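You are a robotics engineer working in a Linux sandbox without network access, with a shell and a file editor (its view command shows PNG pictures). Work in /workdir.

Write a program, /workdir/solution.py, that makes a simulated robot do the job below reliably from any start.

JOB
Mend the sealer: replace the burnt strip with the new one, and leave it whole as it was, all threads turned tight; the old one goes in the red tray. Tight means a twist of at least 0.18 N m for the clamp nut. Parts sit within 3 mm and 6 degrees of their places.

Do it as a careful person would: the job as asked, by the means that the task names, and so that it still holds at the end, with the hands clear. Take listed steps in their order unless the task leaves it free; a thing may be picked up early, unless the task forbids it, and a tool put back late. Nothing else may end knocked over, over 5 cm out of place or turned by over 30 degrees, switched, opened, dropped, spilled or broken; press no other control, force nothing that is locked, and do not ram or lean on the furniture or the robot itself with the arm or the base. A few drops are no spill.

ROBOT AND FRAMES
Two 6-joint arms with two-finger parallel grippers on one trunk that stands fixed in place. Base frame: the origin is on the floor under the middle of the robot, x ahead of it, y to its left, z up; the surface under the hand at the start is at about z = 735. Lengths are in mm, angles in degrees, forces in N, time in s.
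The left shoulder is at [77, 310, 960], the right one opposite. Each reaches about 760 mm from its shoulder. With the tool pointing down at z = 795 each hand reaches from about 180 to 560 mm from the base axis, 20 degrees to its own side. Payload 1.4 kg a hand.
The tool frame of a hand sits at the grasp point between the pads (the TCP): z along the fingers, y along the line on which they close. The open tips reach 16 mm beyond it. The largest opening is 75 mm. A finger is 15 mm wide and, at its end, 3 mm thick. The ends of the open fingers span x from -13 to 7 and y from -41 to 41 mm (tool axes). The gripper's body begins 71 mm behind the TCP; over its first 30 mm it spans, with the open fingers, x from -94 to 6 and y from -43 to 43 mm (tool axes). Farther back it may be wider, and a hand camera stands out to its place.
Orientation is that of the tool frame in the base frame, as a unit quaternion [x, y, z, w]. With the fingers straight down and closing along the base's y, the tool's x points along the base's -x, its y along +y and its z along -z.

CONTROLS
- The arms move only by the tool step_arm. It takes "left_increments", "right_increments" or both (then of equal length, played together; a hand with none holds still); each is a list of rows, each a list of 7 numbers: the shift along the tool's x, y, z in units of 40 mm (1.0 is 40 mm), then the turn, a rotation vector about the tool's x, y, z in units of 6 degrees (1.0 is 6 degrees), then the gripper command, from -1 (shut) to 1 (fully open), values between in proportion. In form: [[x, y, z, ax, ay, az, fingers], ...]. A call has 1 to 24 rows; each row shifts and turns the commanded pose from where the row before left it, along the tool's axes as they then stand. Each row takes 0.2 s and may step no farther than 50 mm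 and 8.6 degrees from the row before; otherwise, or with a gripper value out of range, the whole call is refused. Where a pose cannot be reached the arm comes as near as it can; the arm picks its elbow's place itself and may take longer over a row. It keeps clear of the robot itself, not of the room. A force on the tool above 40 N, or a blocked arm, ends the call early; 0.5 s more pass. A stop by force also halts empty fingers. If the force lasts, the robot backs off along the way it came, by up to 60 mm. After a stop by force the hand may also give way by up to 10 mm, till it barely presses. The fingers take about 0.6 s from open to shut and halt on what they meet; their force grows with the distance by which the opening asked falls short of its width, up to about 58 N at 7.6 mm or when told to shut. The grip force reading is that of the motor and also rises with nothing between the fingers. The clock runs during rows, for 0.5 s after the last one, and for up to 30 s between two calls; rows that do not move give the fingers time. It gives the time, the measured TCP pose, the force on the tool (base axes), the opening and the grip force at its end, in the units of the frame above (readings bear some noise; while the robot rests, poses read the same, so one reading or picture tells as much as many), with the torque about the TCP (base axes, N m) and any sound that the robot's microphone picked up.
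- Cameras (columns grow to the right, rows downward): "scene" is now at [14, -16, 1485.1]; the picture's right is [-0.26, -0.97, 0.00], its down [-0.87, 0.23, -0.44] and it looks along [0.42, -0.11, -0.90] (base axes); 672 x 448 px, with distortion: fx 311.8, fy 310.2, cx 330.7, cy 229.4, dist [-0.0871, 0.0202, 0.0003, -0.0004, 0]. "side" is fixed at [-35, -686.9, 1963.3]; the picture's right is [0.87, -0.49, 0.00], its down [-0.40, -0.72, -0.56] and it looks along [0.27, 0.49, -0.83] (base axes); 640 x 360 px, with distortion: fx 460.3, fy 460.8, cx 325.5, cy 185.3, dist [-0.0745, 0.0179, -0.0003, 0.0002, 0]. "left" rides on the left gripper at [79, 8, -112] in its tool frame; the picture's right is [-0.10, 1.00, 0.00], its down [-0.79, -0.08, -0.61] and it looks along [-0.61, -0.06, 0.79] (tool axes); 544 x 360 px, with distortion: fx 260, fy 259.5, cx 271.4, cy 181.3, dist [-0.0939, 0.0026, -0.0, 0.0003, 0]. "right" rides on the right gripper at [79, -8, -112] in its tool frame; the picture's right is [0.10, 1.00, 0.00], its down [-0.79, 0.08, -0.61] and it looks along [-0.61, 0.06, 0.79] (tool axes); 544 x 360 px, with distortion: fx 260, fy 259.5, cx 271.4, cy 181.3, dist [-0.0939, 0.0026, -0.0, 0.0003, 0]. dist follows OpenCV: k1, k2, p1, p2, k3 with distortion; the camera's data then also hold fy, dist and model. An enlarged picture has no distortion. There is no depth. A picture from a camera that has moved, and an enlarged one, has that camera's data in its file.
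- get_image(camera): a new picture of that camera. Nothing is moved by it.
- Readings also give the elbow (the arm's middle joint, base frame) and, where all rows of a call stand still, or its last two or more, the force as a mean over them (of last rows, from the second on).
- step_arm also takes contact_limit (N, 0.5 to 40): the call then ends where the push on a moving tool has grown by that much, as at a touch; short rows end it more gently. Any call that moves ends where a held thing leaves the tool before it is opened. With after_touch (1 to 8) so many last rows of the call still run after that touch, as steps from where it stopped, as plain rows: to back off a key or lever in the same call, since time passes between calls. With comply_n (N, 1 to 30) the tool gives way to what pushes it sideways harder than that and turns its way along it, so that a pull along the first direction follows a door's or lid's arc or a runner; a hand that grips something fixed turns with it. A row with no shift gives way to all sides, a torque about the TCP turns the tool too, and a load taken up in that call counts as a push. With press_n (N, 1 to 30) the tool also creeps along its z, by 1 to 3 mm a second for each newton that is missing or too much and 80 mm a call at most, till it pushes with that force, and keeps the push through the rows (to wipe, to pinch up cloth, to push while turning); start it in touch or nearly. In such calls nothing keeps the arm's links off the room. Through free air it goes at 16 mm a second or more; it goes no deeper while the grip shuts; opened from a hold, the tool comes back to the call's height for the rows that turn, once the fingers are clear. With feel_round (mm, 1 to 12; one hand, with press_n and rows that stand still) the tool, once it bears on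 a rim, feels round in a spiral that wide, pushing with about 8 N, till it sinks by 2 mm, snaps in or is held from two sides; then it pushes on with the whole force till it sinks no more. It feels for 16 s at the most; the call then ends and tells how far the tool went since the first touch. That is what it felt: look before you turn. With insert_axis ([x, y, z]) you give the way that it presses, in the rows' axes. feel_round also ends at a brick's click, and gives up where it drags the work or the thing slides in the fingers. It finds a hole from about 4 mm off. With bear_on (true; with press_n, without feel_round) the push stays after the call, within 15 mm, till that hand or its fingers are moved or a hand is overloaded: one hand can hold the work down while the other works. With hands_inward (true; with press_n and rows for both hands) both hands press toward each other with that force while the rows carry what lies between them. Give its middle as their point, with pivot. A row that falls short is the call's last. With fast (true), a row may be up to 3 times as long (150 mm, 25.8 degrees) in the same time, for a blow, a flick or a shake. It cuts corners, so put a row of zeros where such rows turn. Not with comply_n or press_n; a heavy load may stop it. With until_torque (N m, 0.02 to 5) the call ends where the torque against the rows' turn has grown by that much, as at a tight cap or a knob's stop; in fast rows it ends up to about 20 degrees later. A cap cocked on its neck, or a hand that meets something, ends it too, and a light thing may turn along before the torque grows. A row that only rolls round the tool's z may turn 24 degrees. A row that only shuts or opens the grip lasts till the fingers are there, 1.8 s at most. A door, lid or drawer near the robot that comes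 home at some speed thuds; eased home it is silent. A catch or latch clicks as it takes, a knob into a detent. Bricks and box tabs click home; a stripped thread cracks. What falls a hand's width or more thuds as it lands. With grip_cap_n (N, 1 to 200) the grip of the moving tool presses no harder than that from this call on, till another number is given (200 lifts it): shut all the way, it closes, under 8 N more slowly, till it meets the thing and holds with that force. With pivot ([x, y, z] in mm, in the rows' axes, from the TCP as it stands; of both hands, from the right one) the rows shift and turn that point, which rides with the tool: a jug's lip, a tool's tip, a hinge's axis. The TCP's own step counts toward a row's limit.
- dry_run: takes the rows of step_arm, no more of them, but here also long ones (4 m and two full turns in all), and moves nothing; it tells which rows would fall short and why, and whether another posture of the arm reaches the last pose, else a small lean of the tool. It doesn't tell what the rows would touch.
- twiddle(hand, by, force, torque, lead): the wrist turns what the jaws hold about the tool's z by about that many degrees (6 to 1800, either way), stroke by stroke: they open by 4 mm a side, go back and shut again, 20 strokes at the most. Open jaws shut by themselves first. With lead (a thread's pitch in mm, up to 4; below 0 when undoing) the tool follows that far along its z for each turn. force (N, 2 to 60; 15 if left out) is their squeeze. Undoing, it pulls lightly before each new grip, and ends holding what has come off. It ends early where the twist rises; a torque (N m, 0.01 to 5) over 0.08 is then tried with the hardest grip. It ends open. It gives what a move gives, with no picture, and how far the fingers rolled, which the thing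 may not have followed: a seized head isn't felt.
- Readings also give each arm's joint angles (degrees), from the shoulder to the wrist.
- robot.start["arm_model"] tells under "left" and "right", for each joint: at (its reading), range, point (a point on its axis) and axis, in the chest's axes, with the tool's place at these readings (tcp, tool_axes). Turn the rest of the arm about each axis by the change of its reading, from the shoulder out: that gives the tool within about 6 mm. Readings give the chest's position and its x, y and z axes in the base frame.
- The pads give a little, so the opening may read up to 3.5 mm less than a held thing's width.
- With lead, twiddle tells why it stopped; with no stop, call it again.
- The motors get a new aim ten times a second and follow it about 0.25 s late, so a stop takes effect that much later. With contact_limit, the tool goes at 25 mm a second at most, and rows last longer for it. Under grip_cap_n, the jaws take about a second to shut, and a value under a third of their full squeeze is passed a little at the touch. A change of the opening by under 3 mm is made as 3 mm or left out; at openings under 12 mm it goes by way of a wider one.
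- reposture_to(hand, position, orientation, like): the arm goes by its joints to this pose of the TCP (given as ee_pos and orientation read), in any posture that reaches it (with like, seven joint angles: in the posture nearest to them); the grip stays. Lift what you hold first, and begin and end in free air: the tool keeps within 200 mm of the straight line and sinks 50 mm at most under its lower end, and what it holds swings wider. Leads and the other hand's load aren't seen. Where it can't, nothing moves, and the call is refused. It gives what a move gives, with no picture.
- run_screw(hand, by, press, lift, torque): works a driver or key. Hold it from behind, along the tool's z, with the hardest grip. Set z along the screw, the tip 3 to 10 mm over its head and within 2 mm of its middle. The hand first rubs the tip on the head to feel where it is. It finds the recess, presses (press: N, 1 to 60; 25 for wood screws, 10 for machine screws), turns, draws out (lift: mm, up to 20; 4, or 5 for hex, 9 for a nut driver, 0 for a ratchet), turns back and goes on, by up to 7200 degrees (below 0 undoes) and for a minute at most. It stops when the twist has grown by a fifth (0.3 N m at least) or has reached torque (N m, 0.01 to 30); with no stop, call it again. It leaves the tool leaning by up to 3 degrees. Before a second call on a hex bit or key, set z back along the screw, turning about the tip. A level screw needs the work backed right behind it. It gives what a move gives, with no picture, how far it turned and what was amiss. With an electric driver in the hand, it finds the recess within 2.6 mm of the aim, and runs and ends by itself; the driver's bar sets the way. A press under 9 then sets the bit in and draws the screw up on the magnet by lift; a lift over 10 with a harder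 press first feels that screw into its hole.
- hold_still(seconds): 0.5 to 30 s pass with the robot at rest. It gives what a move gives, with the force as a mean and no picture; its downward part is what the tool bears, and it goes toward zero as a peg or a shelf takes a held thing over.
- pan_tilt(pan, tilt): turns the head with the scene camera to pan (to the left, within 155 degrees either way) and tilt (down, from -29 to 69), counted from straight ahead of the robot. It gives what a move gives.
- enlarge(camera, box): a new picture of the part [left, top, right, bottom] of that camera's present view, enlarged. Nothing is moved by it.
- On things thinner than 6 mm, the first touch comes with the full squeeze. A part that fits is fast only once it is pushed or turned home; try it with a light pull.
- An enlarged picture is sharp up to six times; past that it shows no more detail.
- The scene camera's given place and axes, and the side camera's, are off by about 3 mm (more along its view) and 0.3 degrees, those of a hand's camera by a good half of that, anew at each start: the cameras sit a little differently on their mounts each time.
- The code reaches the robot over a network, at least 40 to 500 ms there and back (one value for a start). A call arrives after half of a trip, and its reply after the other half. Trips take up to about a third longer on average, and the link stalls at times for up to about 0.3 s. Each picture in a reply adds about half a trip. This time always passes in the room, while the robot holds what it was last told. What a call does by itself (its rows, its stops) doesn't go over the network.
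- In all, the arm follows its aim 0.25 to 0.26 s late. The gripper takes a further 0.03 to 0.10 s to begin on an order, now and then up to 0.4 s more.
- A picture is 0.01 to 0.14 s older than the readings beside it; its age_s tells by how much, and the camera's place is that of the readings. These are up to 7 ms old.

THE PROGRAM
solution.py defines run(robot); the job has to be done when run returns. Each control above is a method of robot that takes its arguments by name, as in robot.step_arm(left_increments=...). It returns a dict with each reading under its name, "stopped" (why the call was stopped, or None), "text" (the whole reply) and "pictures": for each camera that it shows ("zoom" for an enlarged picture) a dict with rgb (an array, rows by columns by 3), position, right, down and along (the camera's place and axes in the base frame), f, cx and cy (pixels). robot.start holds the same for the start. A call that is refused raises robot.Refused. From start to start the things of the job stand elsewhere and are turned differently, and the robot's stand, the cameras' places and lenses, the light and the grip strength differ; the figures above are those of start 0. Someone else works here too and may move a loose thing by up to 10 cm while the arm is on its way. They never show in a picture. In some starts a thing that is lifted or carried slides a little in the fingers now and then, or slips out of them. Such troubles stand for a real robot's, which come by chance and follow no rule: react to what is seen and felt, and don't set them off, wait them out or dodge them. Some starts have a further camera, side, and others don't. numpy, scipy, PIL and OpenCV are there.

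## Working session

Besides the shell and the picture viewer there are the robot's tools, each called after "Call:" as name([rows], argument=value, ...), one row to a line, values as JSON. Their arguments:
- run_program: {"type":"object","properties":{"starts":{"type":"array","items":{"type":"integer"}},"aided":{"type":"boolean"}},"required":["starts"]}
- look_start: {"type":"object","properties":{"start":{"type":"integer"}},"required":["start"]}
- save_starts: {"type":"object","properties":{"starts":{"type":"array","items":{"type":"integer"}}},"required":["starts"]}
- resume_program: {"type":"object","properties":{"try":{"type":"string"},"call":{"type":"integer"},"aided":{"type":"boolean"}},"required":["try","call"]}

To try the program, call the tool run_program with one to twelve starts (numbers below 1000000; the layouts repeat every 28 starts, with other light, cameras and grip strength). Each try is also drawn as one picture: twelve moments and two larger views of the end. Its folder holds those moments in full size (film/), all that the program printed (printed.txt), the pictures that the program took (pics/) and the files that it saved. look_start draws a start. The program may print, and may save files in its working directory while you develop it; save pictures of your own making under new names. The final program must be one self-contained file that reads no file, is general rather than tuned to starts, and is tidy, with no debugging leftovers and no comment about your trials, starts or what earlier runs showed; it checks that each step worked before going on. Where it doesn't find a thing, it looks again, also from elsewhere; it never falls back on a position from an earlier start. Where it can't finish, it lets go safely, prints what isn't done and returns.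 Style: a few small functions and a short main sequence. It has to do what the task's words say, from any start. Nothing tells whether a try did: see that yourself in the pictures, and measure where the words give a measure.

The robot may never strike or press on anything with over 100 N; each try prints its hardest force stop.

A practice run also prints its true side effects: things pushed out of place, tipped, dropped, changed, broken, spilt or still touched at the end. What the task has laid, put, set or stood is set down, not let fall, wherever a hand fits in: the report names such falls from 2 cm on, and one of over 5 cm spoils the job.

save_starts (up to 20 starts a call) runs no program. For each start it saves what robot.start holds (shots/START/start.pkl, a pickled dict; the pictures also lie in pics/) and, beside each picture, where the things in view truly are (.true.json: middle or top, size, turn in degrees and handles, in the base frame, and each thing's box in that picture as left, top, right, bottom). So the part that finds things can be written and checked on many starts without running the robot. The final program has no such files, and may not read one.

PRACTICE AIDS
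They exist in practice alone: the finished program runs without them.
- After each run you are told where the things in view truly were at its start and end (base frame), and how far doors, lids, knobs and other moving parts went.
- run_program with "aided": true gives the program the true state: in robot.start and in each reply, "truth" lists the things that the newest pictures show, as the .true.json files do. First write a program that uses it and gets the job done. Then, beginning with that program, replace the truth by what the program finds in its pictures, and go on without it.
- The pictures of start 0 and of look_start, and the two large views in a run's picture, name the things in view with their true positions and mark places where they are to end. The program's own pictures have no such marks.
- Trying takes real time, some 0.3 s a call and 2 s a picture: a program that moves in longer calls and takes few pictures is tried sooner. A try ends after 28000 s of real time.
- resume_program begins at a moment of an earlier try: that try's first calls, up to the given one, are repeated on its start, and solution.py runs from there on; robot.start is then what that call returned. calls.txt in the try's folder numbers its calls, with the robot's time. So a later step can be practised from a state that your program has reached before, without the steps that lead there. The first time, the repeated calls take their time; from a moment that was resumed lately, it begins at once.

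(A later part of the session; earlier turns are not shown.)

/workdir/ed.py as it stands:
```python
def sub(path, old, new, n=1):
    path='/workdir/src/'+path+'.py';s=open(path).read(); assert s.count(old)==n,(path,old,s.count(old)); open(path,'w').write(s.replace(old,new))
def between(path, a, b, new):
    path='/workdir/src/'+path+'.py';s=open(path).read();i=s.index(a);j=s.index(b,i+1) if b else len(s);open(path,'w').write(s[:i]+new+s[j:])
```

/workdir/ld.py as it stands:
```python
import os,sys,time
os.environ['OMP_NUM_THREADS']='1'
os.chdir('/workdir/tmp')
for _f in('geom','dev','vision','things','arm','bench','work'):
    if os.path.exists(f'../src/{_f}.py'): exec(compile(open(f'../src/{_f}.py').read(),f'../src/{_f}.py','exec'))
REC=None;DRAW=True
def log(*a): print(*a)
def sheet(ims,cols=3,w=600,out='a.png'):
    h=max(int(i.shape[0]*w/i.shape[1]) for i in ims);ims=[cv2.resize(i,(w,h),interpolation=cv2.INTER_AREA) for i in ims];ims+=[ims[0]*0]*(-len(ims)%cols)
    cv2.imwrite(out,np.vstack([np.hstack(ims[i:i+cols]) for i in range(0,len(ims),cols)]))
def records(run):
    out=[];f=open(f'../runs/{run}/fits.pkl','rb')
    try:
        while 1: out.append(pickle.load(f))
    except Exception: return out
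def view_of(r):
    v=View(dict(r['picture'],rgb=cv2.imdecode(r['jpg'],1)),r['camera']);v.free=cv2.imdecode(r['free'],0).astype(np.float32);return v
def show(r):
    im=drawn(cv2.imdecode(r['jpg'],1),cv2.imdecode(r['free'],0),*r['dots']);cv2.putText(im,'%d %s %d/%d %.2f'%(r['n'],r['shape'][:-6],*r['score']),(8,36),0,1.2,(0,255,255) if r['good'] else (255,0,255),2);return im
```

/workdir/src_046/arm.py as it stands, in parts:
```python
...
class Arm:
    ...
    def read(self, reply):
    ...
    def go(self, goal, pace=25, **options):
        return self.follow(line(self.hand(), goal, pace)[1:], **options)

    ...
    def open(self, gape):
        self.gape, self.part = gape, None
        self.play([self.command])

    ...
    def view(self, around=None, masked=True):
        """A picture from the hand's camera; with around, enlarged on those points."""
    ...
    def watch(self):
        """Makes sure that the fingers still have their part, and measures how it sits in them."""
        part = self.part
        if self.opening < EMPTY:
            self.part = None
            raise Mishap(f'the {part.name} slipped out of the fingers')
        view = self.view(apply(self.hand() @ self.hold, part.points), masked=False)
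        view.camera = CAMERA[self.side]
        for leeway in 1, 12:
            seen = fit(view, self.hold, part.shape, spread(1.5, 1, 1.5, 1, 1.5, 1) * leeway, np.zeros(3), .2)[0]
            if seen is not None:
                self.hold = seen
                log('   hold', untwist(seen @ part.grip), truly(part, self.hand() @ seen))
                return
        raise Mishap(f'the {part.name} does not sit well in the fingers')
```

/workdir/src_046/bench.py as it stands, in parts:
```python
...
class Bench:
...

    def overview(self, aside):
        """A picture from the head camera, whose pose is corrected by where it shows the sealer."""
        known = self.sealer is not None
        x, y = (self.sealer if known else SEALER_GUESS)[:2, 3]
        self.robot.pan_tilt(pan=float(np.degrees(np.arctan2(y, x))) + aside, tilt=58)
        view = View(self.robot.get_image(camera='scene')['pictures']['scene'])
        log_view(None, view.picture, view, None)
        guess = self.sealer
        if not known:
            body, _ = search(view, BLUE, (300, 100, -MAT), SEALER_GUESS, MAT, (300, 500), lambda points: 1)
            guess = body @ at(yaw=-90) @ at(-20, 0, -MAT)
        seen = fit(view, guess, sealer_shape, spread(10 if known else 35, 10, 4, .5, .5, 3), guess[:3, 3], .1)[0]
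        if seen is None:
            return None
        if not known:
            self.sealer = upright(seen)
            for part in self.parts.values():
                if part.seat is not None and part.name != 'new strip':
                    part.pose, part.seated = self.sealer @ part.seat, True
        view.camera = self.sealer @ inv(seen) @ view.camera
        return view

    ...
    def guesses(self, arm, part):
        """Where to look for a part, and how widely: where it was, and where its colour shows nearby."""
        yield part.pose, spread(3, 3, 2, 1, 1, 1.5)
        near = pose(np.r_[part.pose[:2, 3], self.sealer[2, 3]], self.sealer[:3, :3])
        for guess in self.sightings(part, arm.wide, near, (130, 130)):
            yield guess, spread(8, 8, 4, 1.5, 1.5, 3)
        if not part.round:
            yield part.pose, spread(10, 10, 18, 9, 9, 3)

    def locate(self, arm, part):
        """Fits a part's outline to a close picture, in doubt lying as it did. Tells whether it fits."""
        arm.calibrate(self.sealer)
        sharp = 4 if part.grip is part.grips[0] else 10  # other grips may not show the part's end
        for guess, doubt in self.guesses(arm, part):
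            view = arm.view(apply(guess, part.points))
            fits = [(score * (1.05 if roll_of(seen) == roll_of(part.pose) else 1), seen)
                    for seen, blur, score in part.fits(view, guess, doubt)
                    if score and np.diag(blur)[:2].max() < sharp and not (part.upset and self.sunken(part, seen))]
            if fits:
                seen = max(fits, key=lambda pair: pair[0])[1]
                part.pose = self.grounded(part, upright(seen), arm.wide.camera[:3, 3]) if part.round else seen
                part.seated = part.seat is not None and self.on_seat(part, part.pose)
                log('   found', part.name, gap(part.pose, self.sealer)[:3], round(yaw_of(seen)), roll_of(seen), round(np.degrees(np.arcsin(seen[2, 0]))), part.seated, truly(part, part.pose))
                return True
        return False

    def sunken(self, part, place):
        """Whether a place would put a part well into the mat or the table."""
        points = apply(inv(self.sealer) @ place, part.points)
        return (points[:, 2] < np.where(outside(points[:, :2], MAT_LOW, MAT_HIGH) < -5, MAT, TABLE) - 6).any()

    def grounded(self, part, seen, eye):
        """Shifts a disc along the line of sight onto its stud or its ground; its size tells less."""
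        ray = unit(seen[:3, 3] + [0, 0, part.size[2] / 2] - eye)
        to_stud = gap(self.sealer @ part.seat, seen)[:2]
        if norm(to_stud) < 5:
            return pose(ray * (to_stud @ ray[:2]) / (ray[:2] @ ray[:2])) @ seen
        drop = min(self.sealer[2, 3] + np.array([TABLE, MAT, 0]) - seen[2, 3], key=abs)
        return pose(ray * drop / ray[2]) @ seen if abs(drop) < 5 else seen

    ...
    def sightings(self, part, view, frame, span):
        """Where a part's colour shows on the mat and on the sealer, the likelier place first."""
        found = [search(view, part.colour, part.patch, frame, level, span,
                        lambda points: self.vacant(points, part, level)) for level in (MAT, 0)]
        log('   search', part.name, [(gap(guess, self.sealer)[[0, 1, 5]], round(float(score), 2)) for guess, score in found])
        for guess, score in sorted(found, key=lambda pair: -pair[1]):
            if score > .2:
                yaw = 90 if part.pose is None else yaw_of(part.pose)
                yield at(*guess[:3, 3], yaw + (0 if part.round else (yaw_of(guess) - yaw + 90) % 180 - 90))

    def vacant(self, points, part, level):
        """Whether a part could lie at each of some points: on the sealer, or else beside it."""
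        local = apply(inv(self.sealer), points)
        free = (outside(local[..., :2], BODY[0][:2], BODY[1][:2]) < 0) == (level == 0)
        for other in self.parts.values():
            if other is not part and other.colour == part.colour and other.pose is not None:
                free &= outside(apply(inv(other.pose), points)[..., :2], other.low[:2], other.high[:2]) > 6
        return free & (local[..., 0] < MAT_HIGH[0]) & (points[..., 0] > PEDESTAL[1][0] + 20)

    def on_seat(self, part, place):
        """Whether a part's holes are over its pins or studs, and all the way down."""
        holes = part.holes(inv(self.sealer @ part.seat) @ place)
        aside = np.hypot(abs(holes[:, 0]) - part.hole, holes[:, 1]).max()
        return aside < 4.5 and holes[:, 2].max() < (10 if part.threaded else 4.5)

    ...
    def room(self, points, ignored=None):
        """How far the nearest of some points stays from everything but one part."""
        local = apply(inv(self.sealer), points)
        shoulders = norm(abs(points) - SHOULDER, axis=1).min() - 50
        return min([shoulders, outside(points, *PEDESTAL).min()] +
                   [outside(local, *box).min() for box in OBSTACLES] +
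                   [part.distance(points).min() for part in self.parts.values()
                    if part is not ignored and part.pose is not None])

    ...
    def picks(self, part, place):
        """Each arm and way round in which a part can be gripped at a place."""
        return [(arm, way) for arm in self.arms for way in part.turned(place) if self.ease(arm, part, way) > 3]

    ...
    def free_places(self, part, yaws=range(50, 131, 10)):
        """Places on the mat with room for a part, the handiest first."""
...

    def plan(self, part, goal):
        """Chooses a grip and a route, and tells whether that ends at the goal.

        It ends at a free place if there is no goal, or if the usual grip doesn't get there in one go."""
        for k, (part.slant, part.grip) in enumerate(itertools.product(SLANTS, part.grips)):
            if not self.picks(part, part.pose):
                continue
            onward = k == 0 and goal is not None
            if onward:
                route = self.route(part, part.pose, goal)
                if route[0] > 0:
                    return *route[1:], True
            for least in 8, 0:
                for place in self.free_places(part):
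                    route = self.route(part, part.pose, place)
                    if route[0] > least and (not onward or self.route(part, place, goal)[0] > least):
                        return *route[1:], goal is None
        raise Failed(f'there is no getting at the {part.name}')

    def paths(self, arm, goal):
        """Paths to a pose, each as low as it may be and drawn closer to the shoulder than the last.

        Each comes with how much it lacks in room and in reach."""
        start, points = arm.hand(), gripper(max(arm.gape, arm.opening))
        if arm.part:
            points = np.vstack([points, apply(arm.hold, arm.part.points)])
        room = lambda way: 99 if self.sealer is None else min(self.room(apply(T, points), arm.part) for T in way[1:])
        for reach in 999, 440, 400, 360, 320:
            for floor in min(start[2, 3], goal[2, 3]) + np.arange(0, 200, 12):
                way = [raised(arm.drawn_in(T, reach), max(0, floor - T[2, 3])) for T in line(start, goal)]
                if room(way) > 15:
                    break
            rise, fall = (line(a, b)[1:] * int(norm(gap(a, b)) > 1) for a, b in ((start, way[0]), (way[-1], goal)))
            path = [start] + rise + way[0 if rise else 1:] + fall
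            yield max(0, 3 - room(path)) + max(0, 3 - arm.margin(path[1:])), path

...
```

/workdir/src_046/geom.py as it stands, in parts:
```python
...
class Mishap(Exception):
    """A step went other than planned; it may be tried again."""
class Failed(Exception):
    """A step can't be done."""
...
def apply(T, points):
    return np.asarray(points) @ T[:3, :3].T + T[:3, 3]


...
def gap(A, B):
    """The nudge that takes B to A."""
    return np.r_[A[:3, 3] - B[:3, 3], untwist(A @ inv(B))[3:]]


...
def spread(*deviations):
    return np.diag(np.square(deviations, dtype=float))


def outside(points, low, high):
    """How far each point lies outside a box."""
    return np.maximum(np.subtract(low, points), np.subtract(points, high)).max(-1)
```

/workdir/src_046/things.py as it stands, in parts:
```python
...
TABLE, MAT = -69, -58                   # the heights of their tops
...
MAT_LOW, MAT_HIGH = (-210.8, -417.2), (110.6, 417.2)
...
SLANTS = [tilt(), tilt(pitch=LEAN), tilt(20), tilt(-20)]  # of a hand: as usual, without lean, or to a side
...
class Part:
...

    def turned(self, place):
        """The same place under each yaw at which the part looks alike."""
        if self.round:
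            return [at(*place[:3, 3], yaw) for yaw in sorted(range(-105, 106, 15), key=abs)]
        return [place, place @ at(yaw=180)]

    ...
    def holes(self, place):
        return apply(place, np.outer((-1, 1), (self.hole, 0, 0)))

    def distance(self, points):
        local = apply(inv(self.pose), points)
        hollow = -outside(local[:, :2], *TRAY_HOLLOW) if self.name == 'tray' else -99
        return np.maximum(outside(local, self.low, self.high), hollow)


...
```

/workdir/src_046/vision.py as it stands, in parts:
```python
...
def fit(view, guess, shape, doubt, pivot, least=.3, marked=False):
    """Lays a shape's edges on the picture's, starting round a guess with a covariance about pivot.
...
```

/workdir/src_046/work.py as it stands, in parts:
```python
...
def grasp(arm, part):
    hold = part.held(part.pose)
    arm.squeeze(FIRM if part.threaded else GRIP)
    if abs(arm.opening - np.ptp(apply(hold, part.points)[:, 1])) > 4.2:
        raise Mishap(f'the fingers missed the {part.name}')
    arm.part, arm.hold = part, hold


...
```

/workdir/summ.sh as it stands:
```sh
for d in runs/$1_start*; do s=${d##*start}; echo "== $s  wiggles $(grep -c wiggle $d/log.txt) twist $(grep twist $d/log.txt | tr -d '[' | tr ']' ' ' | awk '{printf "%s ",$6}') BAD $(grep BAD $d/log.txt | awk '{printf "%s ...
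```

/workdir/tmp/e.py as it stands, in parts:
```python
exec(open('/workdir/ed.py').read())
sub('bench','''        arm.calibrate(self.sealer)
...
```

```bash
cd /workdir && bash summ.sh 049 | cut -c1-170 | head -90; for d in runs/049_start*; do echo -n "$(grep -c BORNE $d/log.txt)/$(grep -c DRIFT $d/log.txt) "; done
```

```text
== 2016  wiggles 5 twist 0.45 0.35  BAD 326:seal 326:seal 
[550 807] INSERTED left nut 1
== 2049  wiggles 3 twist 0.3 0.55 0.48  BAD 
== 2109  wiggles 1 twist 0.33 0.49  BAD 343:seal 343:seal 
== 2168  wiggles 1 twist 0.35 0.42  BAD 324:seal 324:seal 
== 2226  wiggles 0 twist  BAD 16:seal 341:seal 341:seal 344:seal 344:seal 357:seal 357:seal 358:stri 358:stri 358:stri 358:stri 358:stri 358:stri 358:
[348 590] MISHAP the new strip slipped out of the fingers
[369 625] MISHAP the new strip does not sit well in the fingers
[391 669] MISHAP the new strip does not sit well in the fingers
[414 712] MISHAP the new strip does not sit well in the fingers
[434 753] MISHAP the new strip does not sit well in the fingers
[459 798] MISHAP the new strip does not sit well in the fingers
[479 838] MISHAP the new strip does not sit well in the fingers
[513 900] MISHAP the new strip has been moved
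[527 937] MISHAP the new strip does not sit well in the fingers
[647 1121] FAILED the new strip could not be brought to its place
[348 590] STOP stopped in row 8 (right hand): the held thing left the tool; the commanded pose is now the measured one ['clock: 58
== 2283  wiggles 5 twist 0.4 0.35  BAD 366:cove 
[367 591] MISHAP the cover has been moved
== 2340  wiggles 2 twist 0.35  BAD 659:nut_ 660:nut_ 
[661 911] MISHAP the right nut has been moved
[677 935] MISHAP the fingers missed the right nut
[692 956] MISHAP the fingers missed the right nut
[709 979] MISHAP the fingers missed the right nut
[724 1002] MISHAP the fingers missed the right nut
[740 1024] MISHAP the fingers missed the right nut
[756 1046] MISHAP the fingers missed the right nut
[772 1069] MISHAP the fingers missed the right nut
[788 1092] MISHAP the fingers missed the right nut
[803 1114] MISHAP the fingers missed the right nut
[819 1137] MISHAP the fingers missed the right nut
[836 1160] MISHAP the fingers missed the right nut
[851 1181] MISHAP the fingers missed the right nut
[867 1203] MISHAP the fingers missed the right nut
[883 1226] MISHAP the fingers missed the right nut
[883 1226] FAILED the right nut could not be brought to its place
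== 2399  wiggles 4 twist 0.15 0.45 0.32  BAD 378:stri 378:stri 378:stri 378:stri 378:stri 378:stri 381:stri 381:stri 381:stri 381:stri 381:stri 381:stri 381:stri 381
[371 610] MISHAP the new strip is not in its place
== 2456  wiggles 1 twist 0.4 0.31  BAD 
== 2514  wiggles 4 twist 0.35 0.35  BAD 302:cove 303:cove 304:cove 305:cove 312:cove 313:cove 321:cove 322:cove 323:cove 327:cove 328:cove 
[294 570] MISHAP the fingers missed the cover
[309 595] MISHAP the cover was not where it had been
[314 603] MISHAP the cover has been moved
[514 872] INSERTED right collar 1
== 2571  wiggles 0 twist 0.29 0.24 0.36 0.44  BAD 
== 2629  wiggles 0 twist 0.38 0.34  BAD 
[392 632] MISHAP the right arm was stopped on its way: stopped in row 6 (right hand): the held thing left the tool; the commanded 
[411 658] MISHAP the cover slipped out of the fingers
[391 631] STOP stopped in row 6 (right hand): the held thing left the tool; the commanded pose is now the measured one ['clock: 63
[411 658] STOP stopped in row 6 (right hand): the held thing left the tool; the commanded pose is now the measured one ['clock: 65
0/0 0/0 0/0 0/0 0/0 0/1 1/0 0/5 0/0 0/2 0/0 0/0 
```

```bash
cd /workdir && awk -F'[][ ]' '$2>=655 && $2<=712' runs/049_start2340/log.txt | cut -c1-170; grep -h -E "DRIFT|BORNE" runs/049_start*/log.txt | cut -c1-120
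```

```text
[655 903]    found left nut [ -0.82 120.04  14.19] 0 0 0 True 
[655 903] CHECKPOINT moved left nut call 655
[655 903] MOVE right nut seat right [   2.33 -200.23] 0 0 [   0.63 -120.  ] 0 True 0.0 [0. 0.]
[657 911]    settle 0 [-0.13 -1.03 -3.1   0.28  0.29 -0.39]
[658 911]    look [ 0.31  1.69  1.72 -0.14  0.19 -0.06] tip [   2.78 -197.52   -2.18] sd [0.33 0.25 0.28]
[659 911]    FIT nut_shape BAD 16 100 0.03
[659 911]    search right nut [(array([   2.32, -198.23,    0.  ]), 0.83), (array([ -10.01, -134.29,    0.  ]), 0.21)]
[660 911]    FIT nut_shape BAD 7 98 0.0
[661 911]    found right nut [   0.39 -119.68   -0.68] 0 0 -1 True 
[661 911] MISHAP the right nut has been moved
[665 919] MOVE right nut seat right [   0.39 -119.68] 90 0 [   0.63 -120.  ] 0 True 0.0 [0. 0.]
[666 923]    settle 0 [ 0.83 -0.08 -1.63  0.27  0.12  0.  ]
[667 923]    look [ 0.25 -1.24 -0.59  0.01 -0.11  0.02] tip [  -0.18 -120.83   51.36] sd [0.19 0.26 0.28]
[668 923]    found right nut [   0.72 -119.99    0.27] 90 0 -1 True 
[668 923]    strokes right -85 105
[670 924]    look [-0.35 -0.28 -0.06  0.05  0.09 -0.05] tip [   0.75 -118.75   56.81] sd [0.17 0.32 0.29]
[673 931]    look [ 1.21  1.18 -0.43 -0.11  0.33  0.06] tip [   1.77 -119.79   56.59] sd [0.29 0.42 0.29]
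[675 932]    look [ 0.29 -0.19 -0.42 -0.06  0.26  0.09] tip [   1.89 -119.94   36.71] sd [0.28 0.49 0.26]
[676 933]    settle 1 [ 0.97  0.03  1.23 -0.04 -0.19  0.12]
[676 933]    nut [0.97 0.03 1.23] 
[676 933] CHECKPOINT stroke call 676
[677 935]    squeeze 4.9
[677 935] MISHAP the fingers missed the right nut
[681 942] MOVE right nut seat right [   0.72 -119.99] 90 0 [   0.63 -120.  ] 0 True 0.0 [0. 0.]
[682 946]    settle 0 [ 0.51 -0.17 -1.97  0.06  0.36  0.16]
[683 946]    look [-0.6  -0.91  0.45  0.14 -0.24 -0.04] tip [  -0.38 -120.73   53.69] sd [0.2  0.27 0.29]
[684 946]    found right nut [   0.63 -120.     -0.14] 90 0 -1 True 
[684 946]    strokes right -85 105
[686 947]    look [-0.4  -0.37  0.11  0.03  0.   -0.13] tip [   1.04 -119.89   56.8 ] sd [0.17 0.32 0.29]
[688 953]    look [ 1.43  1.24 -0.52 -0.05  0.17  0.05] tip [   3.42 -119.18   56.71] sd [0.28 0.42 0.29]
[690 954]    look [-0.15 -0.5  -0.57  0.    0.17  0.05] tip [  -2.2  -121.17   30.82] sd [0.25 0.45 0.2 ]
[691 955]    settle 1 [-0.69 -0.7  -2.24 -0.19  0.02 -0.  ]
[691 955]    nut [-0.69 -0.7  -2.24] 
[691 955] CHECKPOINT stroke call 691
[692 956]    squeeze 4.9
[692 956] MISHAP the fingers missed the right nut
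[696 963] MOVE right nut seat right [   0.63 -120.  ] 90 0 [   0.63 -120.  ] 0 True 0.0 [0. 0.]
[697 967]    settle 0 [-0.1  -1.18 -2.1   0.2   0.32  0.24]
[698 967]    look [-0.82 -0.57  1.    0.1  -0.32  0.03] tip [  -0.09 -119.38   53.96] sd [0.19 0.26 0.29]
[699 967]    found right nut [   0.87 -119.99    0.11] 90 0 -1 True 
[699 967]    strokes right -85 105
[701 969]    look [ 0.03 -0.25  0.19  0.1  -0.06 -0.13] tip [  -0.27 -118.65   57.21] sd [0.17 0.32 0.27]
[704 975]    look [ 0.68  0.93 -0.64 -0.2   0.29  0.1 ] tip [   2.67 -119.77   56.2 ] sd [0.28 0.42 0.29]
[706 976]    look [ 0.64 -0.2  -0.94  0.07  0.12 -0.01] tip [  -1.26 -120.97   29.86] sd [0.24 0.45 0.19]
[708 978]    settle 2 [ 0.02 -0.37 -1.49 -0.08  0.01  0.2 ]
[708 978]    nut [ 0.02 -0.37 -1.49] 
[708 978] CHECKPOINT stroke call 708
[709 979]    squeeze 4.9
[709 979] MISHAP the fingers missed the right nut
[576 870]    DRIFT [-3.75  1.79 -5.81] [ 4.7 -2.6  1. ] 1
[347 535]    BORNE [-0.6 -0.6  7.8] 1
[298 524]    DRIFT [-5.18  4.77 -3.6 ] [-0.2  0.4  1.4] 11
[344 580]    DRIFT [4.54 2.4  7.39] [5.9 2.9 1.7] 18
[347 582]    DRIFT [-2.59 -3.95 -7.54] [ 2.1  0.9 -1.9] 4
[384 640]    DRIFT [ 3.54 -2.    7.68] [ 7.  -4.8  0.1] 1
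[391 648]    DRIFT [ -4.06   2.98 -10.39] [10.2 -6.1  0.1] 1
[297 574]    DRIFT [-8.42  4.01 -7.3 ] [ 0.   0.3 -2.6] 3
[298 579]    DRIFT [-0.93  1.91  8.85] [-2.1 -5.  -4.7] 21
```

```bash
cd /workdir && awk -F'[][ ]' '$2>=338 && $2<=395' runs/049_start2226/log.txt | grep -v "FIT strip_shape BAD" | cut -c1-170; cat v.py
```

```text
[338 571]    found burnt strip [-30.79 331.85 -53.55] 0 0 0 False 
[338 571] CHECKPOINT moved burnt strip call 338
[338 571] MOVE new strip seat right [-134.46 -275.78] -90 0 [  49.5  -300.08] -100 False -30.0 [0. 0.]
[340 580]    settle 0 [ 0.48  0.9   1.16 -0.41 -0.08 -0.21]
[341 580]    FIT sealer_shape BAD 38 38 1.0
[341 580]    FIT sealer_shape BAD 41 41 1.0
[342 580]    found new strip [-133.74 -267.92  -47.28] -90 0 2 False 
[343 583]    settle 1 [ 0.23 -1.06  0.96 -0.09 -0.12 -0.41]
[344 583]    FIT sealer_shape BAD 30 30 1.0
[344 583]    FIT sealer_shape BAD 30 30 1.0
[345 583]    found new strip [-133.04 -267.06  -47.59] -90 0 2 False 
[346 586]    settle 1 [ 0.43 -0.06  0.43 -0.06  0.08  0.2 ]
[347 588]    squeeze 13.3
[348 590] STOP stopped in row 8 (right hand): the held thing left the tool; the commanded pose is now the measured one ['clock: 589.8', "right joints allow a turn about t
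[348 590]    pull [ 2.22 -0.54 45.99] [-1.2  1.1 -1.4] 0.0
[348 590] MISHAP the new strip slipped out of the fingers
[355 598]    search new strip [(array([-136.44, -265.77,   90.  ]), 0.87), (array([  65.75, -150.11,  148.  ]), 0.22)]
[355 598]    surveyed new strip [-136.44 -265.77  -58.      0.      0.     90.  ] 
[355 598] MOVE new strip seat right [-136.44 -265.77] -90 0 [  49.53 -280.08] -90 False 0.0 [0. 0.]
[356 603]    settle 0 [ 0.27 -1.04  0.68 -0.36  0.07 -0.3 ]
[357 603]    FIT sealer_shape BAD 34 35 0.1
[357 603]    FIT sealer_shape BAD 34 34 1.0
[358 603]    found new strip [-134.32 -265.25  -48.64] -90 0 1 False 
[359 612]    settle 1 [ 1.28 -0.47 -0.06  0.14 -0.25  0.2 ]
[360 612]    FIT sealer_shape BAD 31 31 1.0
[360 612]    FIT sealer_shape BAD 31 31 1.0
[361 612]    found new strip [-134.09 -265.22  -48.21] -90 0 2 False 
[363 618]    settle 2 [-0.68  0.49 -0.54 -0.04 -0.11 -0.04]
[364 620]    squeeze 12.9
[365 622]    pull [ 0.49  0.   44.88] [-2.5  1.3 -3.2] 12.9
[366 622]    hold [-0.19  0.51 -4.11 -0.22  0.58  0.2 ] 
[366 622] CHECKPOINT picked call 366
[368 625]    FIT sealer_shape BAD 31 31 1.0
[368 625]    FIT sealer_shape BAD 31 31 1.0
[369 625] MISHAP the new strip does not sit well in the fingers
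[371 630]    pull [-0.72  0.23 14.12] [-0.6  0.  -1.9] 12.9
[378 642] MOVE new strip seat right [  49.53 -280.08] -90 0 [  49.53 -280.08] -90 False 0.0 [0. 0.]
[380 646]    settle 1 [ 0.63 -0.27 -1.54  0.03  0.14  0.13]
[381 646]    FIT sealer_shape BAD 30 30 1.0
[381 646]    FIT sealer_shape BAD 30 30 1.0
[382 646]    found new strip [  47.98 -279.17  -55.09] -90 0 2 False 
[383 658]    settle 1 [-0.21 -0.7  -0.77  0.2  -0.13 -0.21]
[384 658]    FIT sealer_shape BAD 26 26 1.0
[384 658]    FIT sealer_shape BAD 26 26 1.0
[385 658]    found new strip [  48.78 -279.21  -55.57] -90 0 2 False 
[388 665]    settle 3 [-0.49  0.49 -0.88  0.21  0.03 -0.05]
[389 666]    squeeze 12.9
[390 669]    pull [-1.6   0.38 41.58] [ 2.6 -0.4 -2.7] 12.9
[391 669] MISHAP the new strip does not sit well in the fingers
[393 673]    pull [-1.33 -0.02 13.02] [ 4.5 -0.5 -2.1] 12.9
exec(open('/workdir/ld.py').read())
cols=int(sys.argv[1]);ims=[]
for a in sys.argv[2:]:
    run,ns=a.split(':');R=records(run)
    for n in ns.split(','):
        ims+=[show(r) for r in R if r['n']==int(n)][:1]
sheet(ims,cols,1800//cols if cols>2 else 800)
```

```bash
cd /workdir && cat ld.py && python3 v.py 3 049_start2340:659,660,661 049_start2226:366,369,391
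```

```text
import os,sys,time
os.environ['OMP_NUM_THREADS']='1'
os.chdir('/workdir/tmp')
for _f in('geom','dev','vision','things','arm','bench','work'):
    if os.path.exists(f'../src/{_f}.py'): exec(compile(open(f'../src/{_f}.py').read(),f'../src/{_f}.py','exec'))
REC=None;DRAW=True
def log(*a): print(*a)
def sheet(ims,cols=3,w=600,out='a.png'):
    h=max(int(i.shape[0]*w/i.shape[1]) for i in ims);ims=[cv2.resize(i,(w,h),interpolation=cv2.INTER_AREA) for i in ims];ims+=[ims[0]*0]*(-len(ims)%cols)
    cv2.imwrite(out,np.vstack([np.hstack(ims[i:i+cols]) for i in range(0,len(ims),cols)]))
def records(run):
    out=[];f=open(f'../runs/{run}/fits.pkl','rb')
    try:
        while 1: out.append(pickle.load(f))
    except Exception: return out
def view_of(r):
    v=View(dict(r['picture'],rgb=cv2.imdecode(r['jpg'],1)),r['camera']);v.free=cv2.imdecode(r['free'],0).astype(np.float32);return v
def show(r):
    im=drawn(cv2.imdecode(r['jpg'],1),cv2.imdecode(r['free'],0),*r['dots']);cv2.putText(im,'%d %s %d/%d %.2f'%(r['n'],r['shape'][:-6],*r['score']),(8,36),0,1.2,(0,255,255) if r['good'] else (255,0,255),2);return im
```

View /workdir/tmp/a.png

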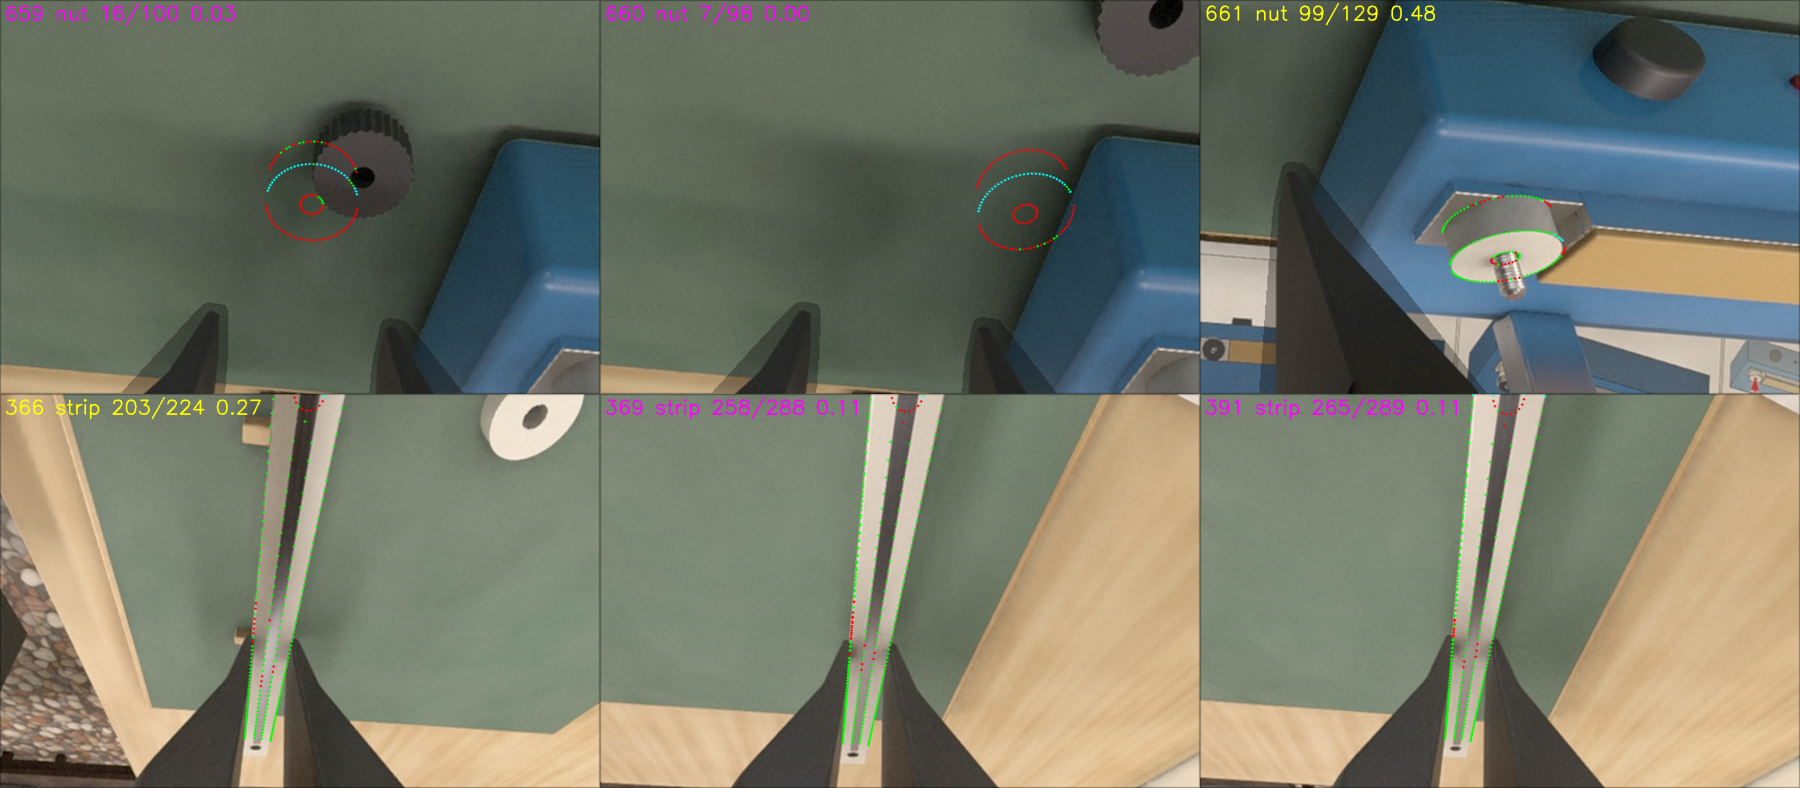

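```bash
cd /workdir && awk -F'[][ ]' '$2>=359 && $2<=386' runs/049_start2399/log.txt | grep -v -E "FIT strip_shape BAD|look|settle| hold" | cut -c1-150; echo; awk -F'[][ ]' '$2>=284 && $2<=335' runs/049_start2514/log.txt | grep -v -E "look|settle" | cut -c1-150; cat t28.py
```

```text
[360 592]    holes [ 0.83  0.04  7.11  0.83 -0.08  8.07] [-3.1 -1.   0.6]
[360 592]    wiggle 2
[363 603]    holes [-0.18  0.26  5.4  -0.19  0.74  3.71] [-5.7 -1.6 -0.5]
[365 605]    holes [ 1.67 -0.29  1.26  1.67  0.5   1.64] [4.  1.3 1.1]
[365 605] INSERTED new strip 0
[371 610]    found new strip [0.83 1.15 3.51] 90 0 2 False 
[371 610] MISHAP the new strip is not in its place
[375 618] MOVE new strip seat left [0.83 1.15] -90 0 [0. 0.] -90 True -30.0 [0. 0.]
[378 623]    found new strip [ 1.72 -0.86  4.98] -90 0 -3 False 
[381 631]    found new strip [ 1.6  -0.57  5.07] -90 0 -3 False 
[384 640]    DRIFT [ 3.54 -2.    7.68] [ 7.  -4.8  0.1] 1

[294 570]    squeeze 13.2
[294 570] MISHAP the fingers missed the cover
[297 574]    DRIFT [-8.42  4.01 -7.3 ] [ 0.   0.3 -2.6] 3
[298 579]    DRIFT [-0.93  1.91  8.85] [-2.1 -5.  -4.7] 21
[298 579] MOVE cover mat left [0. 0.] -90 0 [-120.27   59.46] -90 True -70.0 [0. 0.]
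[302 584]    FIT cover_shape BAD 131 190 0.2
[302 584]    search cover [(array([-76.09,  19.66,  40.  ]), 0.45), (array([-28.43,  95.87,  36.  ]), 0.39)]
[303 584]    FIT cover_shape BAD 88 191 0.11
[304 584]    FIT cover_shape BAD 61 137 0.08
[305 584]    FIT cover_shape BAD 130 187 0.21
[309 595]    search cover [(array([-72.16,  35.68,  40.  ]), 0.47), (array([-28.42,  93.87,  38.  ]), 0.21)]
[309 595]    surveyed cover [ -72.16   35.68  -58.     -0.     -0.   -140.  ] 
[309 595] MISHAP the cover was not where it had been
[309 595] MOVE cover mat right [-72.16  35.68] 40 0 [-120.27   59.46] 90 True -70.0 [0. 0.]
[312 603]    FIT cover_shape BAD 93 191 0.09
[312 603]    search cover [(array([-76.21,  47.66,  46.  ]), 0.85), (array([-28.34,  75.87,  34.  ]), 0.19)]
[313 603]    FIT cover_shape BAD 102 191 0.05
[314 603]    found cover [-81.87  38.06 -20.73] 45 -14 14 False 
[314 603] MISHAP the cover has been moved
[318 614] MOVE cover mat right [-81.87  38.06] 45 -14 [-118.57   59.47] 90 True -70.0 [0. 0.]
[321 620]    FIT cover_shape BAD 133 191 0.29
[321 620]    search cover [(array([-75.93,  52.08,  46.  ]), 0.87), (array([-30.12,  94.29,  44.  ]), 0.48)]
[322 620]    FIT cover_shape BAD 91 191 0.03
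[323 620]    FIT cover_shape BAD 107 191 0.0
[324 620]    found cover [-81.51  38.4  -20.83] 45 -14 14 False 
[327 626]    FIT cover_shape BAD 132 191 0.25
[327 626]    search cover [(array([-75.58,  52.43,  46.  ]), 0.78), (array([-29.76,  94.64,  44.  ]), 0.63)]
[328 626]    FIT cover_shape BAD 81 191 0.01
[330 626]    found cover [-81.88  38.2  -20.61] 45 -14 14 False 
[333 634]    squeeze 26.6
[334 637]    pull [-3.62 -4.09 39.15] [-2.6 -2.3 -2.1] 24.7
[335 637]    hold [  1.21  -1.44   1.33 -12.34  -2.72  -2.73] 
[335 637] CHECKPOINT picked call 335
exec(open('/workdir/ld.py').read())
def log(*a): pass
class Fake:
    def __init__(s,n): s.start=pickle.load(open(f'../shots/{n}/start.pkl','rb'))
C={0:(445,-50),1:(395,50),2:(495,-50),3:(445,0),4:(445,-150),6:(495,-100),7:(395,-150),8:(495,0)}
def pick(b,arm,p): ST['arm']=arm
def set_down(b,arm,place):
    p=ST['p'];r=roll_of(place);p.pose=p.tipped(place,(0 if abs(r)<54 else 180 if abs(r)>126 else 90*np.sign(r))-r);ST['log'].append('relay')
def tip_over(b,arm,place): set_down(b,arm,place);ST['log'][-1]='tip'
def fasten(b,arm,place): ST['log'].append('SEAT')
def discard(b,arm,place): ST['log'].append('TRAY')
def save(*a): pass
def find_top(bench,strip):
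    posts = [upright(strip.pose) @ at(yaw=yaw) @ at(-10, 0, z) for yaw in (70, 110, -70, -110) for z in (60, 90)]
    merit = lambda arm, post: min(bench.room(apply(post, gripper(arm.gape))), arm.solve(post)[1])
    m=max(merit(*c) for c in itertools.product(bench.arms, posts))
    if m<=10: ST['log'].append('top%d'%m)
rng=np.random.default_rng(int(sys.argv[1]))
for n in map(int,sys.argv[3:]):
    b=Proxy.bench=Bench(Fake(n));b.sealer=S=at(*C[n],804)
    for a in b.arms:a.gape=30
    for p in b.parts.values():
        if p.seat is not None:p.pose=S@p.seat
    b.parts['new strip'].pose=S@at(-135,-270,-50,90);b.parts['left rest'].pose=S@at(-135,-220,-58,90);b.parts['right rest'].pose=S@at(-135,-320,-58,90);b.parts['tray'].pose=S@at(-30,330,-58)
    for name,where in STEPS[:5]:
        part=b.parts[name];part.pose=b.plan(part,None)[2]
    for k in range(int(sys.argv[2])):
        new=k%3>0 or bool(os.environ.get('R'));p=b.parts['new strip' if new else 'burnt strip'];p.upset=True
        b.parts['burnt strip'].pose=S@at(-30,330,-54);b.parts['new strip'].pose=S@at(-135,-270,-50,90)
        while 1:
            f=rng.uniform();xy=f*np.array((-135,-270) if new else (-30,330))+rng.normal(0,(30,25));yaw=90+rng.normal(0,20)-(0 if new else 90*f*rng.choice([-1,1]));roll=rng.choice([0,90,-90,180] if not os.environ.get('R') else [180])
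            top=outside(xy,BODY[0][:2],BODY[1][:2])<0
            p.pose=p.tipped(S@at(*xy,0 if top else MAT,yaw),roll)
            if b.room(apply(raised(p.pose,1),p.points),p)>0: break
        p.park=make_parts()[p.name].park;ST=dict(p=p,log=[]);t=time.time()
        try:
            for i in range(8):
                if advance(b,p,'seat' if new else 'tray'):break
                ST['log'][-1]+='(%d,%d,%d,r%d)'%(*gap(p.pose,S)[:2],yaw_of(p.pose),roll_of(p.pose))
            else: ST['log'].append('LOOP')
        except Failed as e: ST['log'].append('FAILED '+str(e)[:22])
        print(n,'new' if new else 'old','top' if top else 'mat',xy.round(),round(yaw),roll,'%.0fs'%(time.time()-t),*ST['log'],flush=True)
```

```bash
cd /workdir && awk -F'[][ ]' '$2>=268 && $2<=298' runs/049_start2514/log.txt | cut -c1-150; python3 v.py 3 049_start2514:302,314 049_start2399:371
```

```text
[268 530]    squeeze 24.7
[269 532]    pull [ 0.72  1.22 38.39] [ 0.8  0.7 -2.6] 24.7
[270 532]    hold [ 3.04  0.22  0.11  0.51  8.18 -0.04] 
[270 532] CHECKPOINT picked call 270
[272 538]    FIT sealer_shape good 130 159 0.19
[272 538]    look [-0.86  3.91  1.3   0.11 -0.42  0.42] tip [ -63.19 -194.54   -9.65] sd [0.54 0.79 0.46]
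[273 538]    hold [ 3.61  0.28 -0.76  0.26 10.57 -0.01] 
[275 542]    down [ 2.79  2.94  2.53  0.43 -0.74  0.25] [-2.1 -0.3  7.4]
[280 547]    look [-0.96  2.01 -0.08 -0.16  0.02 -0.17] tip [ -59.92 -195.24   -3.64] sd [0.52 0.49 0.4 ]
[281 547]    found right collar [ -54.04 -194.94  -58.  ] 0 0 0 False 
[281 547] CHECKPOINT moved right collar call 281
[281 547] MOVE cover mat left [0. 0.] -90 0 [-120.27   59.46] -90 True -70.0 [0. 0.]
[284 558]    settle 1 [-0.44  0.81 -1.76 -0.14  0.34  0.29]
[285 558]    look [-0.66 -0.27  0.92 -0.08 -0.01  0.15] tip [-0.64 93.92 52.68] sd [0.17 0.42 0.26]
[286 560]    settle 1 [ 0.48 -1.33 -3.05  0.15 -0.24 -0.18]
[287 560]    look [-0.4   0.38 -0.01 -0.03 -0.08 -0.02] tip [-1.19 71.7  23.04] sd [0.14 0.46 0.18]
[293 568]    settle 5 [-2.32  0.85 -0.91  0.19  0.48  0.03]
[294 570]    squeeze 13.2
[294 570] MISHAP the fingers missed the cover
[297 574]    DRIFT [-8.42  4.01 -7.3 ] [ 0.   0.3 -2.6] 3
[298 579]    DRIFT [-0.93  1.91  8.85] [-2.1 -5.  -4.7] 21
[298 579] MOVE cover mat left [0. 0.] -90 0 [-120.27   59.46] -90 True -70.0 [0. 0.]
```

View /workdir/tmp/a.png

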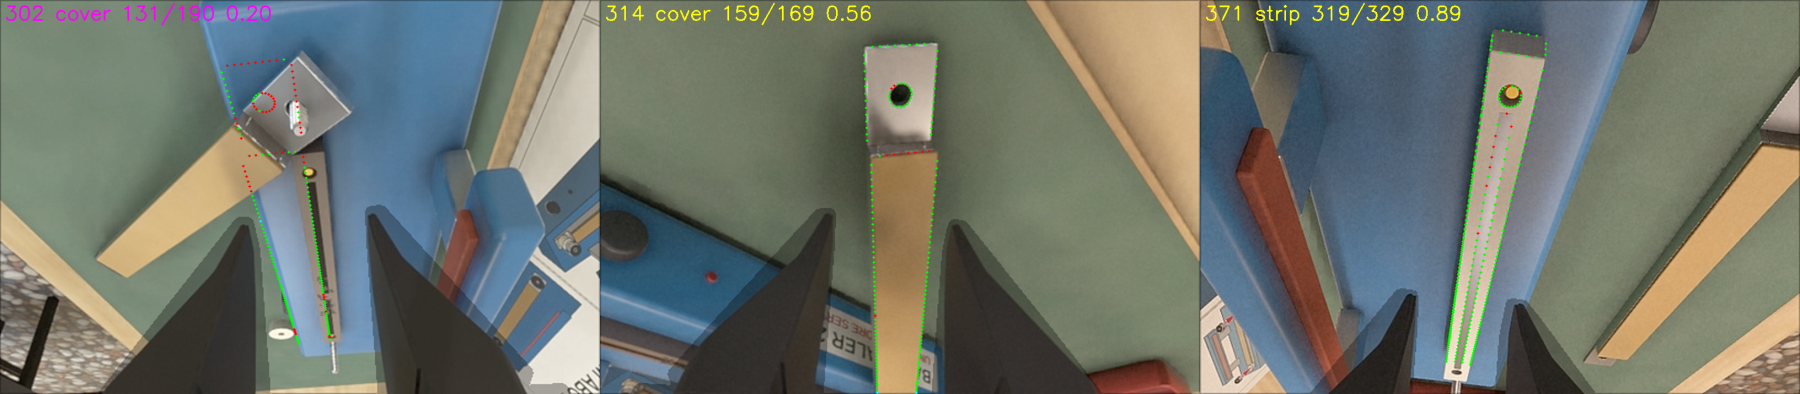

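```bash
cd /workdir && export OMP_NUM_THREADS=1 && python3 - <<'EOF'
exec(open('/workdir/ed.py').read())
sub('things','''    def turned(self, place):''','''    def shows_end(self):
        """Whether it is to be held by the usual grip, the only one that surely keeps its end in view."""
        return self.grip is self.grips[0]

    def turned(self, place):''')
sub('arm','''            seen = fit(view, self.hold, part.shape, spread(1.5, 1, 1.5, 1, 1.5, 1) * leeway, np.zeros(3), .2)[0]
''','''            doubt = spread(1.5, 1, 1.5, 1, 1.5, 1) * leeway
            seen = fit(view, self.hold, part.shape, doubt, np.zeros(3), .2 * part.shows_end())[0]
''')
sub('bench','''        sharp = 4 if part.grip is part.grips[0] else 10  # other grips may not show the part's end
''','''        sharp = 4 if part.shows_end() else 10
''')
sub('bench','''and not (part.upset and self.sunken(part, seen))]''','''and self.possible(part, seen)]''')
between('bench','''    def sunken(self''','''    def grounded(''','''    def possible(self, part, place):
        """Whether a part can be at a place: not inside a thing of like outline, nor deep in the mat or table."""
        middle = apply(place, [[0, 0, part.size[2] / 2]])
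        if any(other.size[:2] == part.size[:2] and other.distance(middle) < 0 for other in self.others(part)):
            return False
        points = apply(inv(self.sealer) @ place, part.points)
        ground = np.where(outside(points[:, :2], MAT_LOW, MAT_HIGH) < -5, MAT, TABLE)
        return not part.upset or (points[:, 2] > ground - 6).all()

''')
sub('bench','''    def overview(self, aside):''','''    def others(self, part):
        """All other parts whose places are known."""
        return [other for other in self.parts.values() if other is not part and other.pose is not None]

    def overview(self, aside):''')
sub('bench','''        for other in self.parts.values():
            if other is not part and other.colour == part.colour and other.pose is not None:''','''        for other in self.others(part):
            if other.colour == part.colour:''')
sub('bench','''                   [part.distance(points).min() for part in self.parts.values()
                    if part is not ignored and part.pose is not None])''','''                   [other.distance(points).min() for other in self.others(ignored)])''')
sub('bench','''        if not part.round:
            yield part.pose, spread(10, 10, 18, 9, 9, 3)
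''','''        if not part.round:
            yield part.pose, spread(10, 10, 18, 9, 9, 3)
        elif norm(gap(part.pose, self.sealer @ part.seat)[:3]) < 50:
            yield self.sealer @ part.seat, spread(2, 2, 6, 1, 1, 1)
''')
sub('bench','''holes[:, 2].max() < (10 if part.threaded else 4.5)''','''abs(holes[:, 2]).max() < (10 if part.threaded else 4.5)''')
between('bench','''    def plan(self''','''    def paths(''','''    def onward(self, part, place, goal):
        """How easily the usual grip takes a part up at a place, and on to a goal if there is one."""
        chosen, (part.slant, part.grip) = (part.slant, part.grip), (SLANTS[0], part.grips[0])
        ease = self.route(part, place, place if goal is None else goal)[0]
        part.slant, part.grip = chosen
        return ease

    def plan(self, part, goal):
        """Chooses a grip and a route, and tells whether that ends at the goal.

        It ends at a free place if there is no goal, or if the usual grip doesn't get there in one go."""
        for k, (part.slant, part.grip) in enumerate(itertools.product(SLANTS, part.grips)):
            if not self.picks(part, part.pose):
                continue
            if k == 0 and goal is not None:
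                route = self.route(part, part.pose, goal)
                if route[0] > 0:
                    return *route[1:], True
            for least, aim in (8, goal), (0, goal), (0, None):
                for place in self.free_places(part):
                    route = self.route(part, part.pose, place)
                    if route[0] > least and self.onward(part, place, aim) > least:
                        return *route[1:], goal is None
        raise Failed(f'there is no getting at the {part.name}')

''')
sub('work','''        raise Mishap(f'the fingers missed the {part.name}')''','''        part.pose = None
        raise Mishap(f'the fingers missed the {part.name}')''')
EOF
cat t13.py; grep -n "def between" -A8 ed.py
```

```text
exec(open('/workdir/ld.py').read())
class Fake:
    def __init__(s,n): s.start=pickle.load(open(f'../shots/{n}/start.pkl','rb'))
seen=set()
for n in range(28):
    c=[t for t in json.load(open(f'../shots/{n}/pics/000_scene.true.json'))['things'] if t['name']=='strip cover'][0]['centre']
    if tuple(c) in seen: continue
    seen.add(tuple(c));b=Proxy.bench=Bench(Fake(n));b.sealer=S=at(c[0],c[1],804);t=time.time()
    for p in b.parts.values():
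        if p.seat is not None:p.pose=S@p.seat
    b.parts['new strip'].pose=S@at(-135,-270,-50,90);b.parts['left rest'].pose=S@at(-135,-220,-58,90);b.parts['right rest'].pose=S@at(-135,-320,-58,90);b.parts['tray'].pose=S@at(-30,330,-58)
    out=[]
    for name,where in STEPS:
        part=b.parts[name]
        for k in range(3):
            goal={'mat':lambda:None,'seat':lambda:S@part.seat,'tray':lambda:raised(b.parts['tray'].pose,4)}[where]()
            try: arm,st,pl,fin=b.plan(part,goal)
            except Failed as e: out.append('FAIL '+name);break
            txt='%s:%s %d>%d'%(''.join(w[0] for w in name.split()),arm.side[0].upper(),round(yaw_of(st)),round(yaw_of(pl)))+(' @%d,%d'%tuple(gap(pl,S)[:2].round()) if where=='mat' or not fin else '')+' e%d/%d'%(b.ease(arm,part,st),b.ease(arm,part,pl))
            if part.threaded and where=='mat':
                lg=log;log=lambda*a:None;txt+=' [%d %d]'%strokes(b,arm,part)[1:];log=lg
            out.append(txt);part.pose=pl
            if fin:break
    print(n,c[:2],round(time.time()-t),'s',' | '.join(out))
3:def between(path, a, b, new):
4-    path='/workdir/src/'+path+'.py';s=open(path).read();i=s.index(a);j=s.index(b,i+1) if b else len(s);open(path,'w').write(s[:i]+new+s[j:])
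```

```bash
cd /workdir && export OMP_NUM_THREADS=1 && python3 - <<'EOF'
exec(open('/workdir/ed.py').read())
sub('bench','''        elif norm(gap(part.pose, self.sealer @ part.seat)[:3]) < 50:
            yield self.sealer @ part.seat, spread(2, 2, 6, 1, 1, 1)
''','')
sub('bench','''            if score > .2:
''','''            if score > .2:
                if part.round and norm(gap(guess, self.sealer @ part.seat)[:3]) < 35:
                    yield self.sealer @ part.seat
''')
EOF
python3 t13.py > tmp/t13_new.txt; mv src src_new; cp -r src_046 src; python3 t13.py > tmp/t13_old.txt; rm -r src; mv src_new src; diff <(cut -d' ' -f1,6- tmp/t13_old.txt) <(cut -d' ' -f1,6- tmp/t13_new.txt) | head; cut -c1-30 tmp/t13_new.txt; grep "^7 " tmp/t13_new.txt
```

```text
0 [445.0, -50.0] 5 s rn:R 0>0 
1 [395.0, 50.0] 5 s rn:R 0>0 @
2 [495.0, -50.0] 5 s rn:R 0>0 
3 [445.0, 0.0] 5 s rn:R 0>0 @0
4 [445.0, -150.0] 5 s rn:R 0>0
6 [495.0, -100.0] 6 s rn:R 0>0
7 [395.0, -150.0] 5 s rn:R 0>0
8 [495.0, 0.0] 5 s rn:R 0>0 @0
7 [395.0, -150.0] 5 s rn:R 0>0 @0,-200 e17/17 [-87 92] | ln:L 0>0 @0,200 e14/15 [-105 50] | lc:L -90>0 @-60,200 e13/15 | rc:R 90>0 @-60,-200 e15/17 | c:R 90>90 @-120,60 e15/14 | bs:L -90>0 e11/16 | ns:R -90>-100 @50,-300 e16/16 | ns:R 80>90 e4/15 | c:R 90>90 e14/15 | rc:R 0>90 e17/15 | lc:L 0>-90 e15/13 | ln:L 0>0 e15/14 | rn:R 0>0 e17/17
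```

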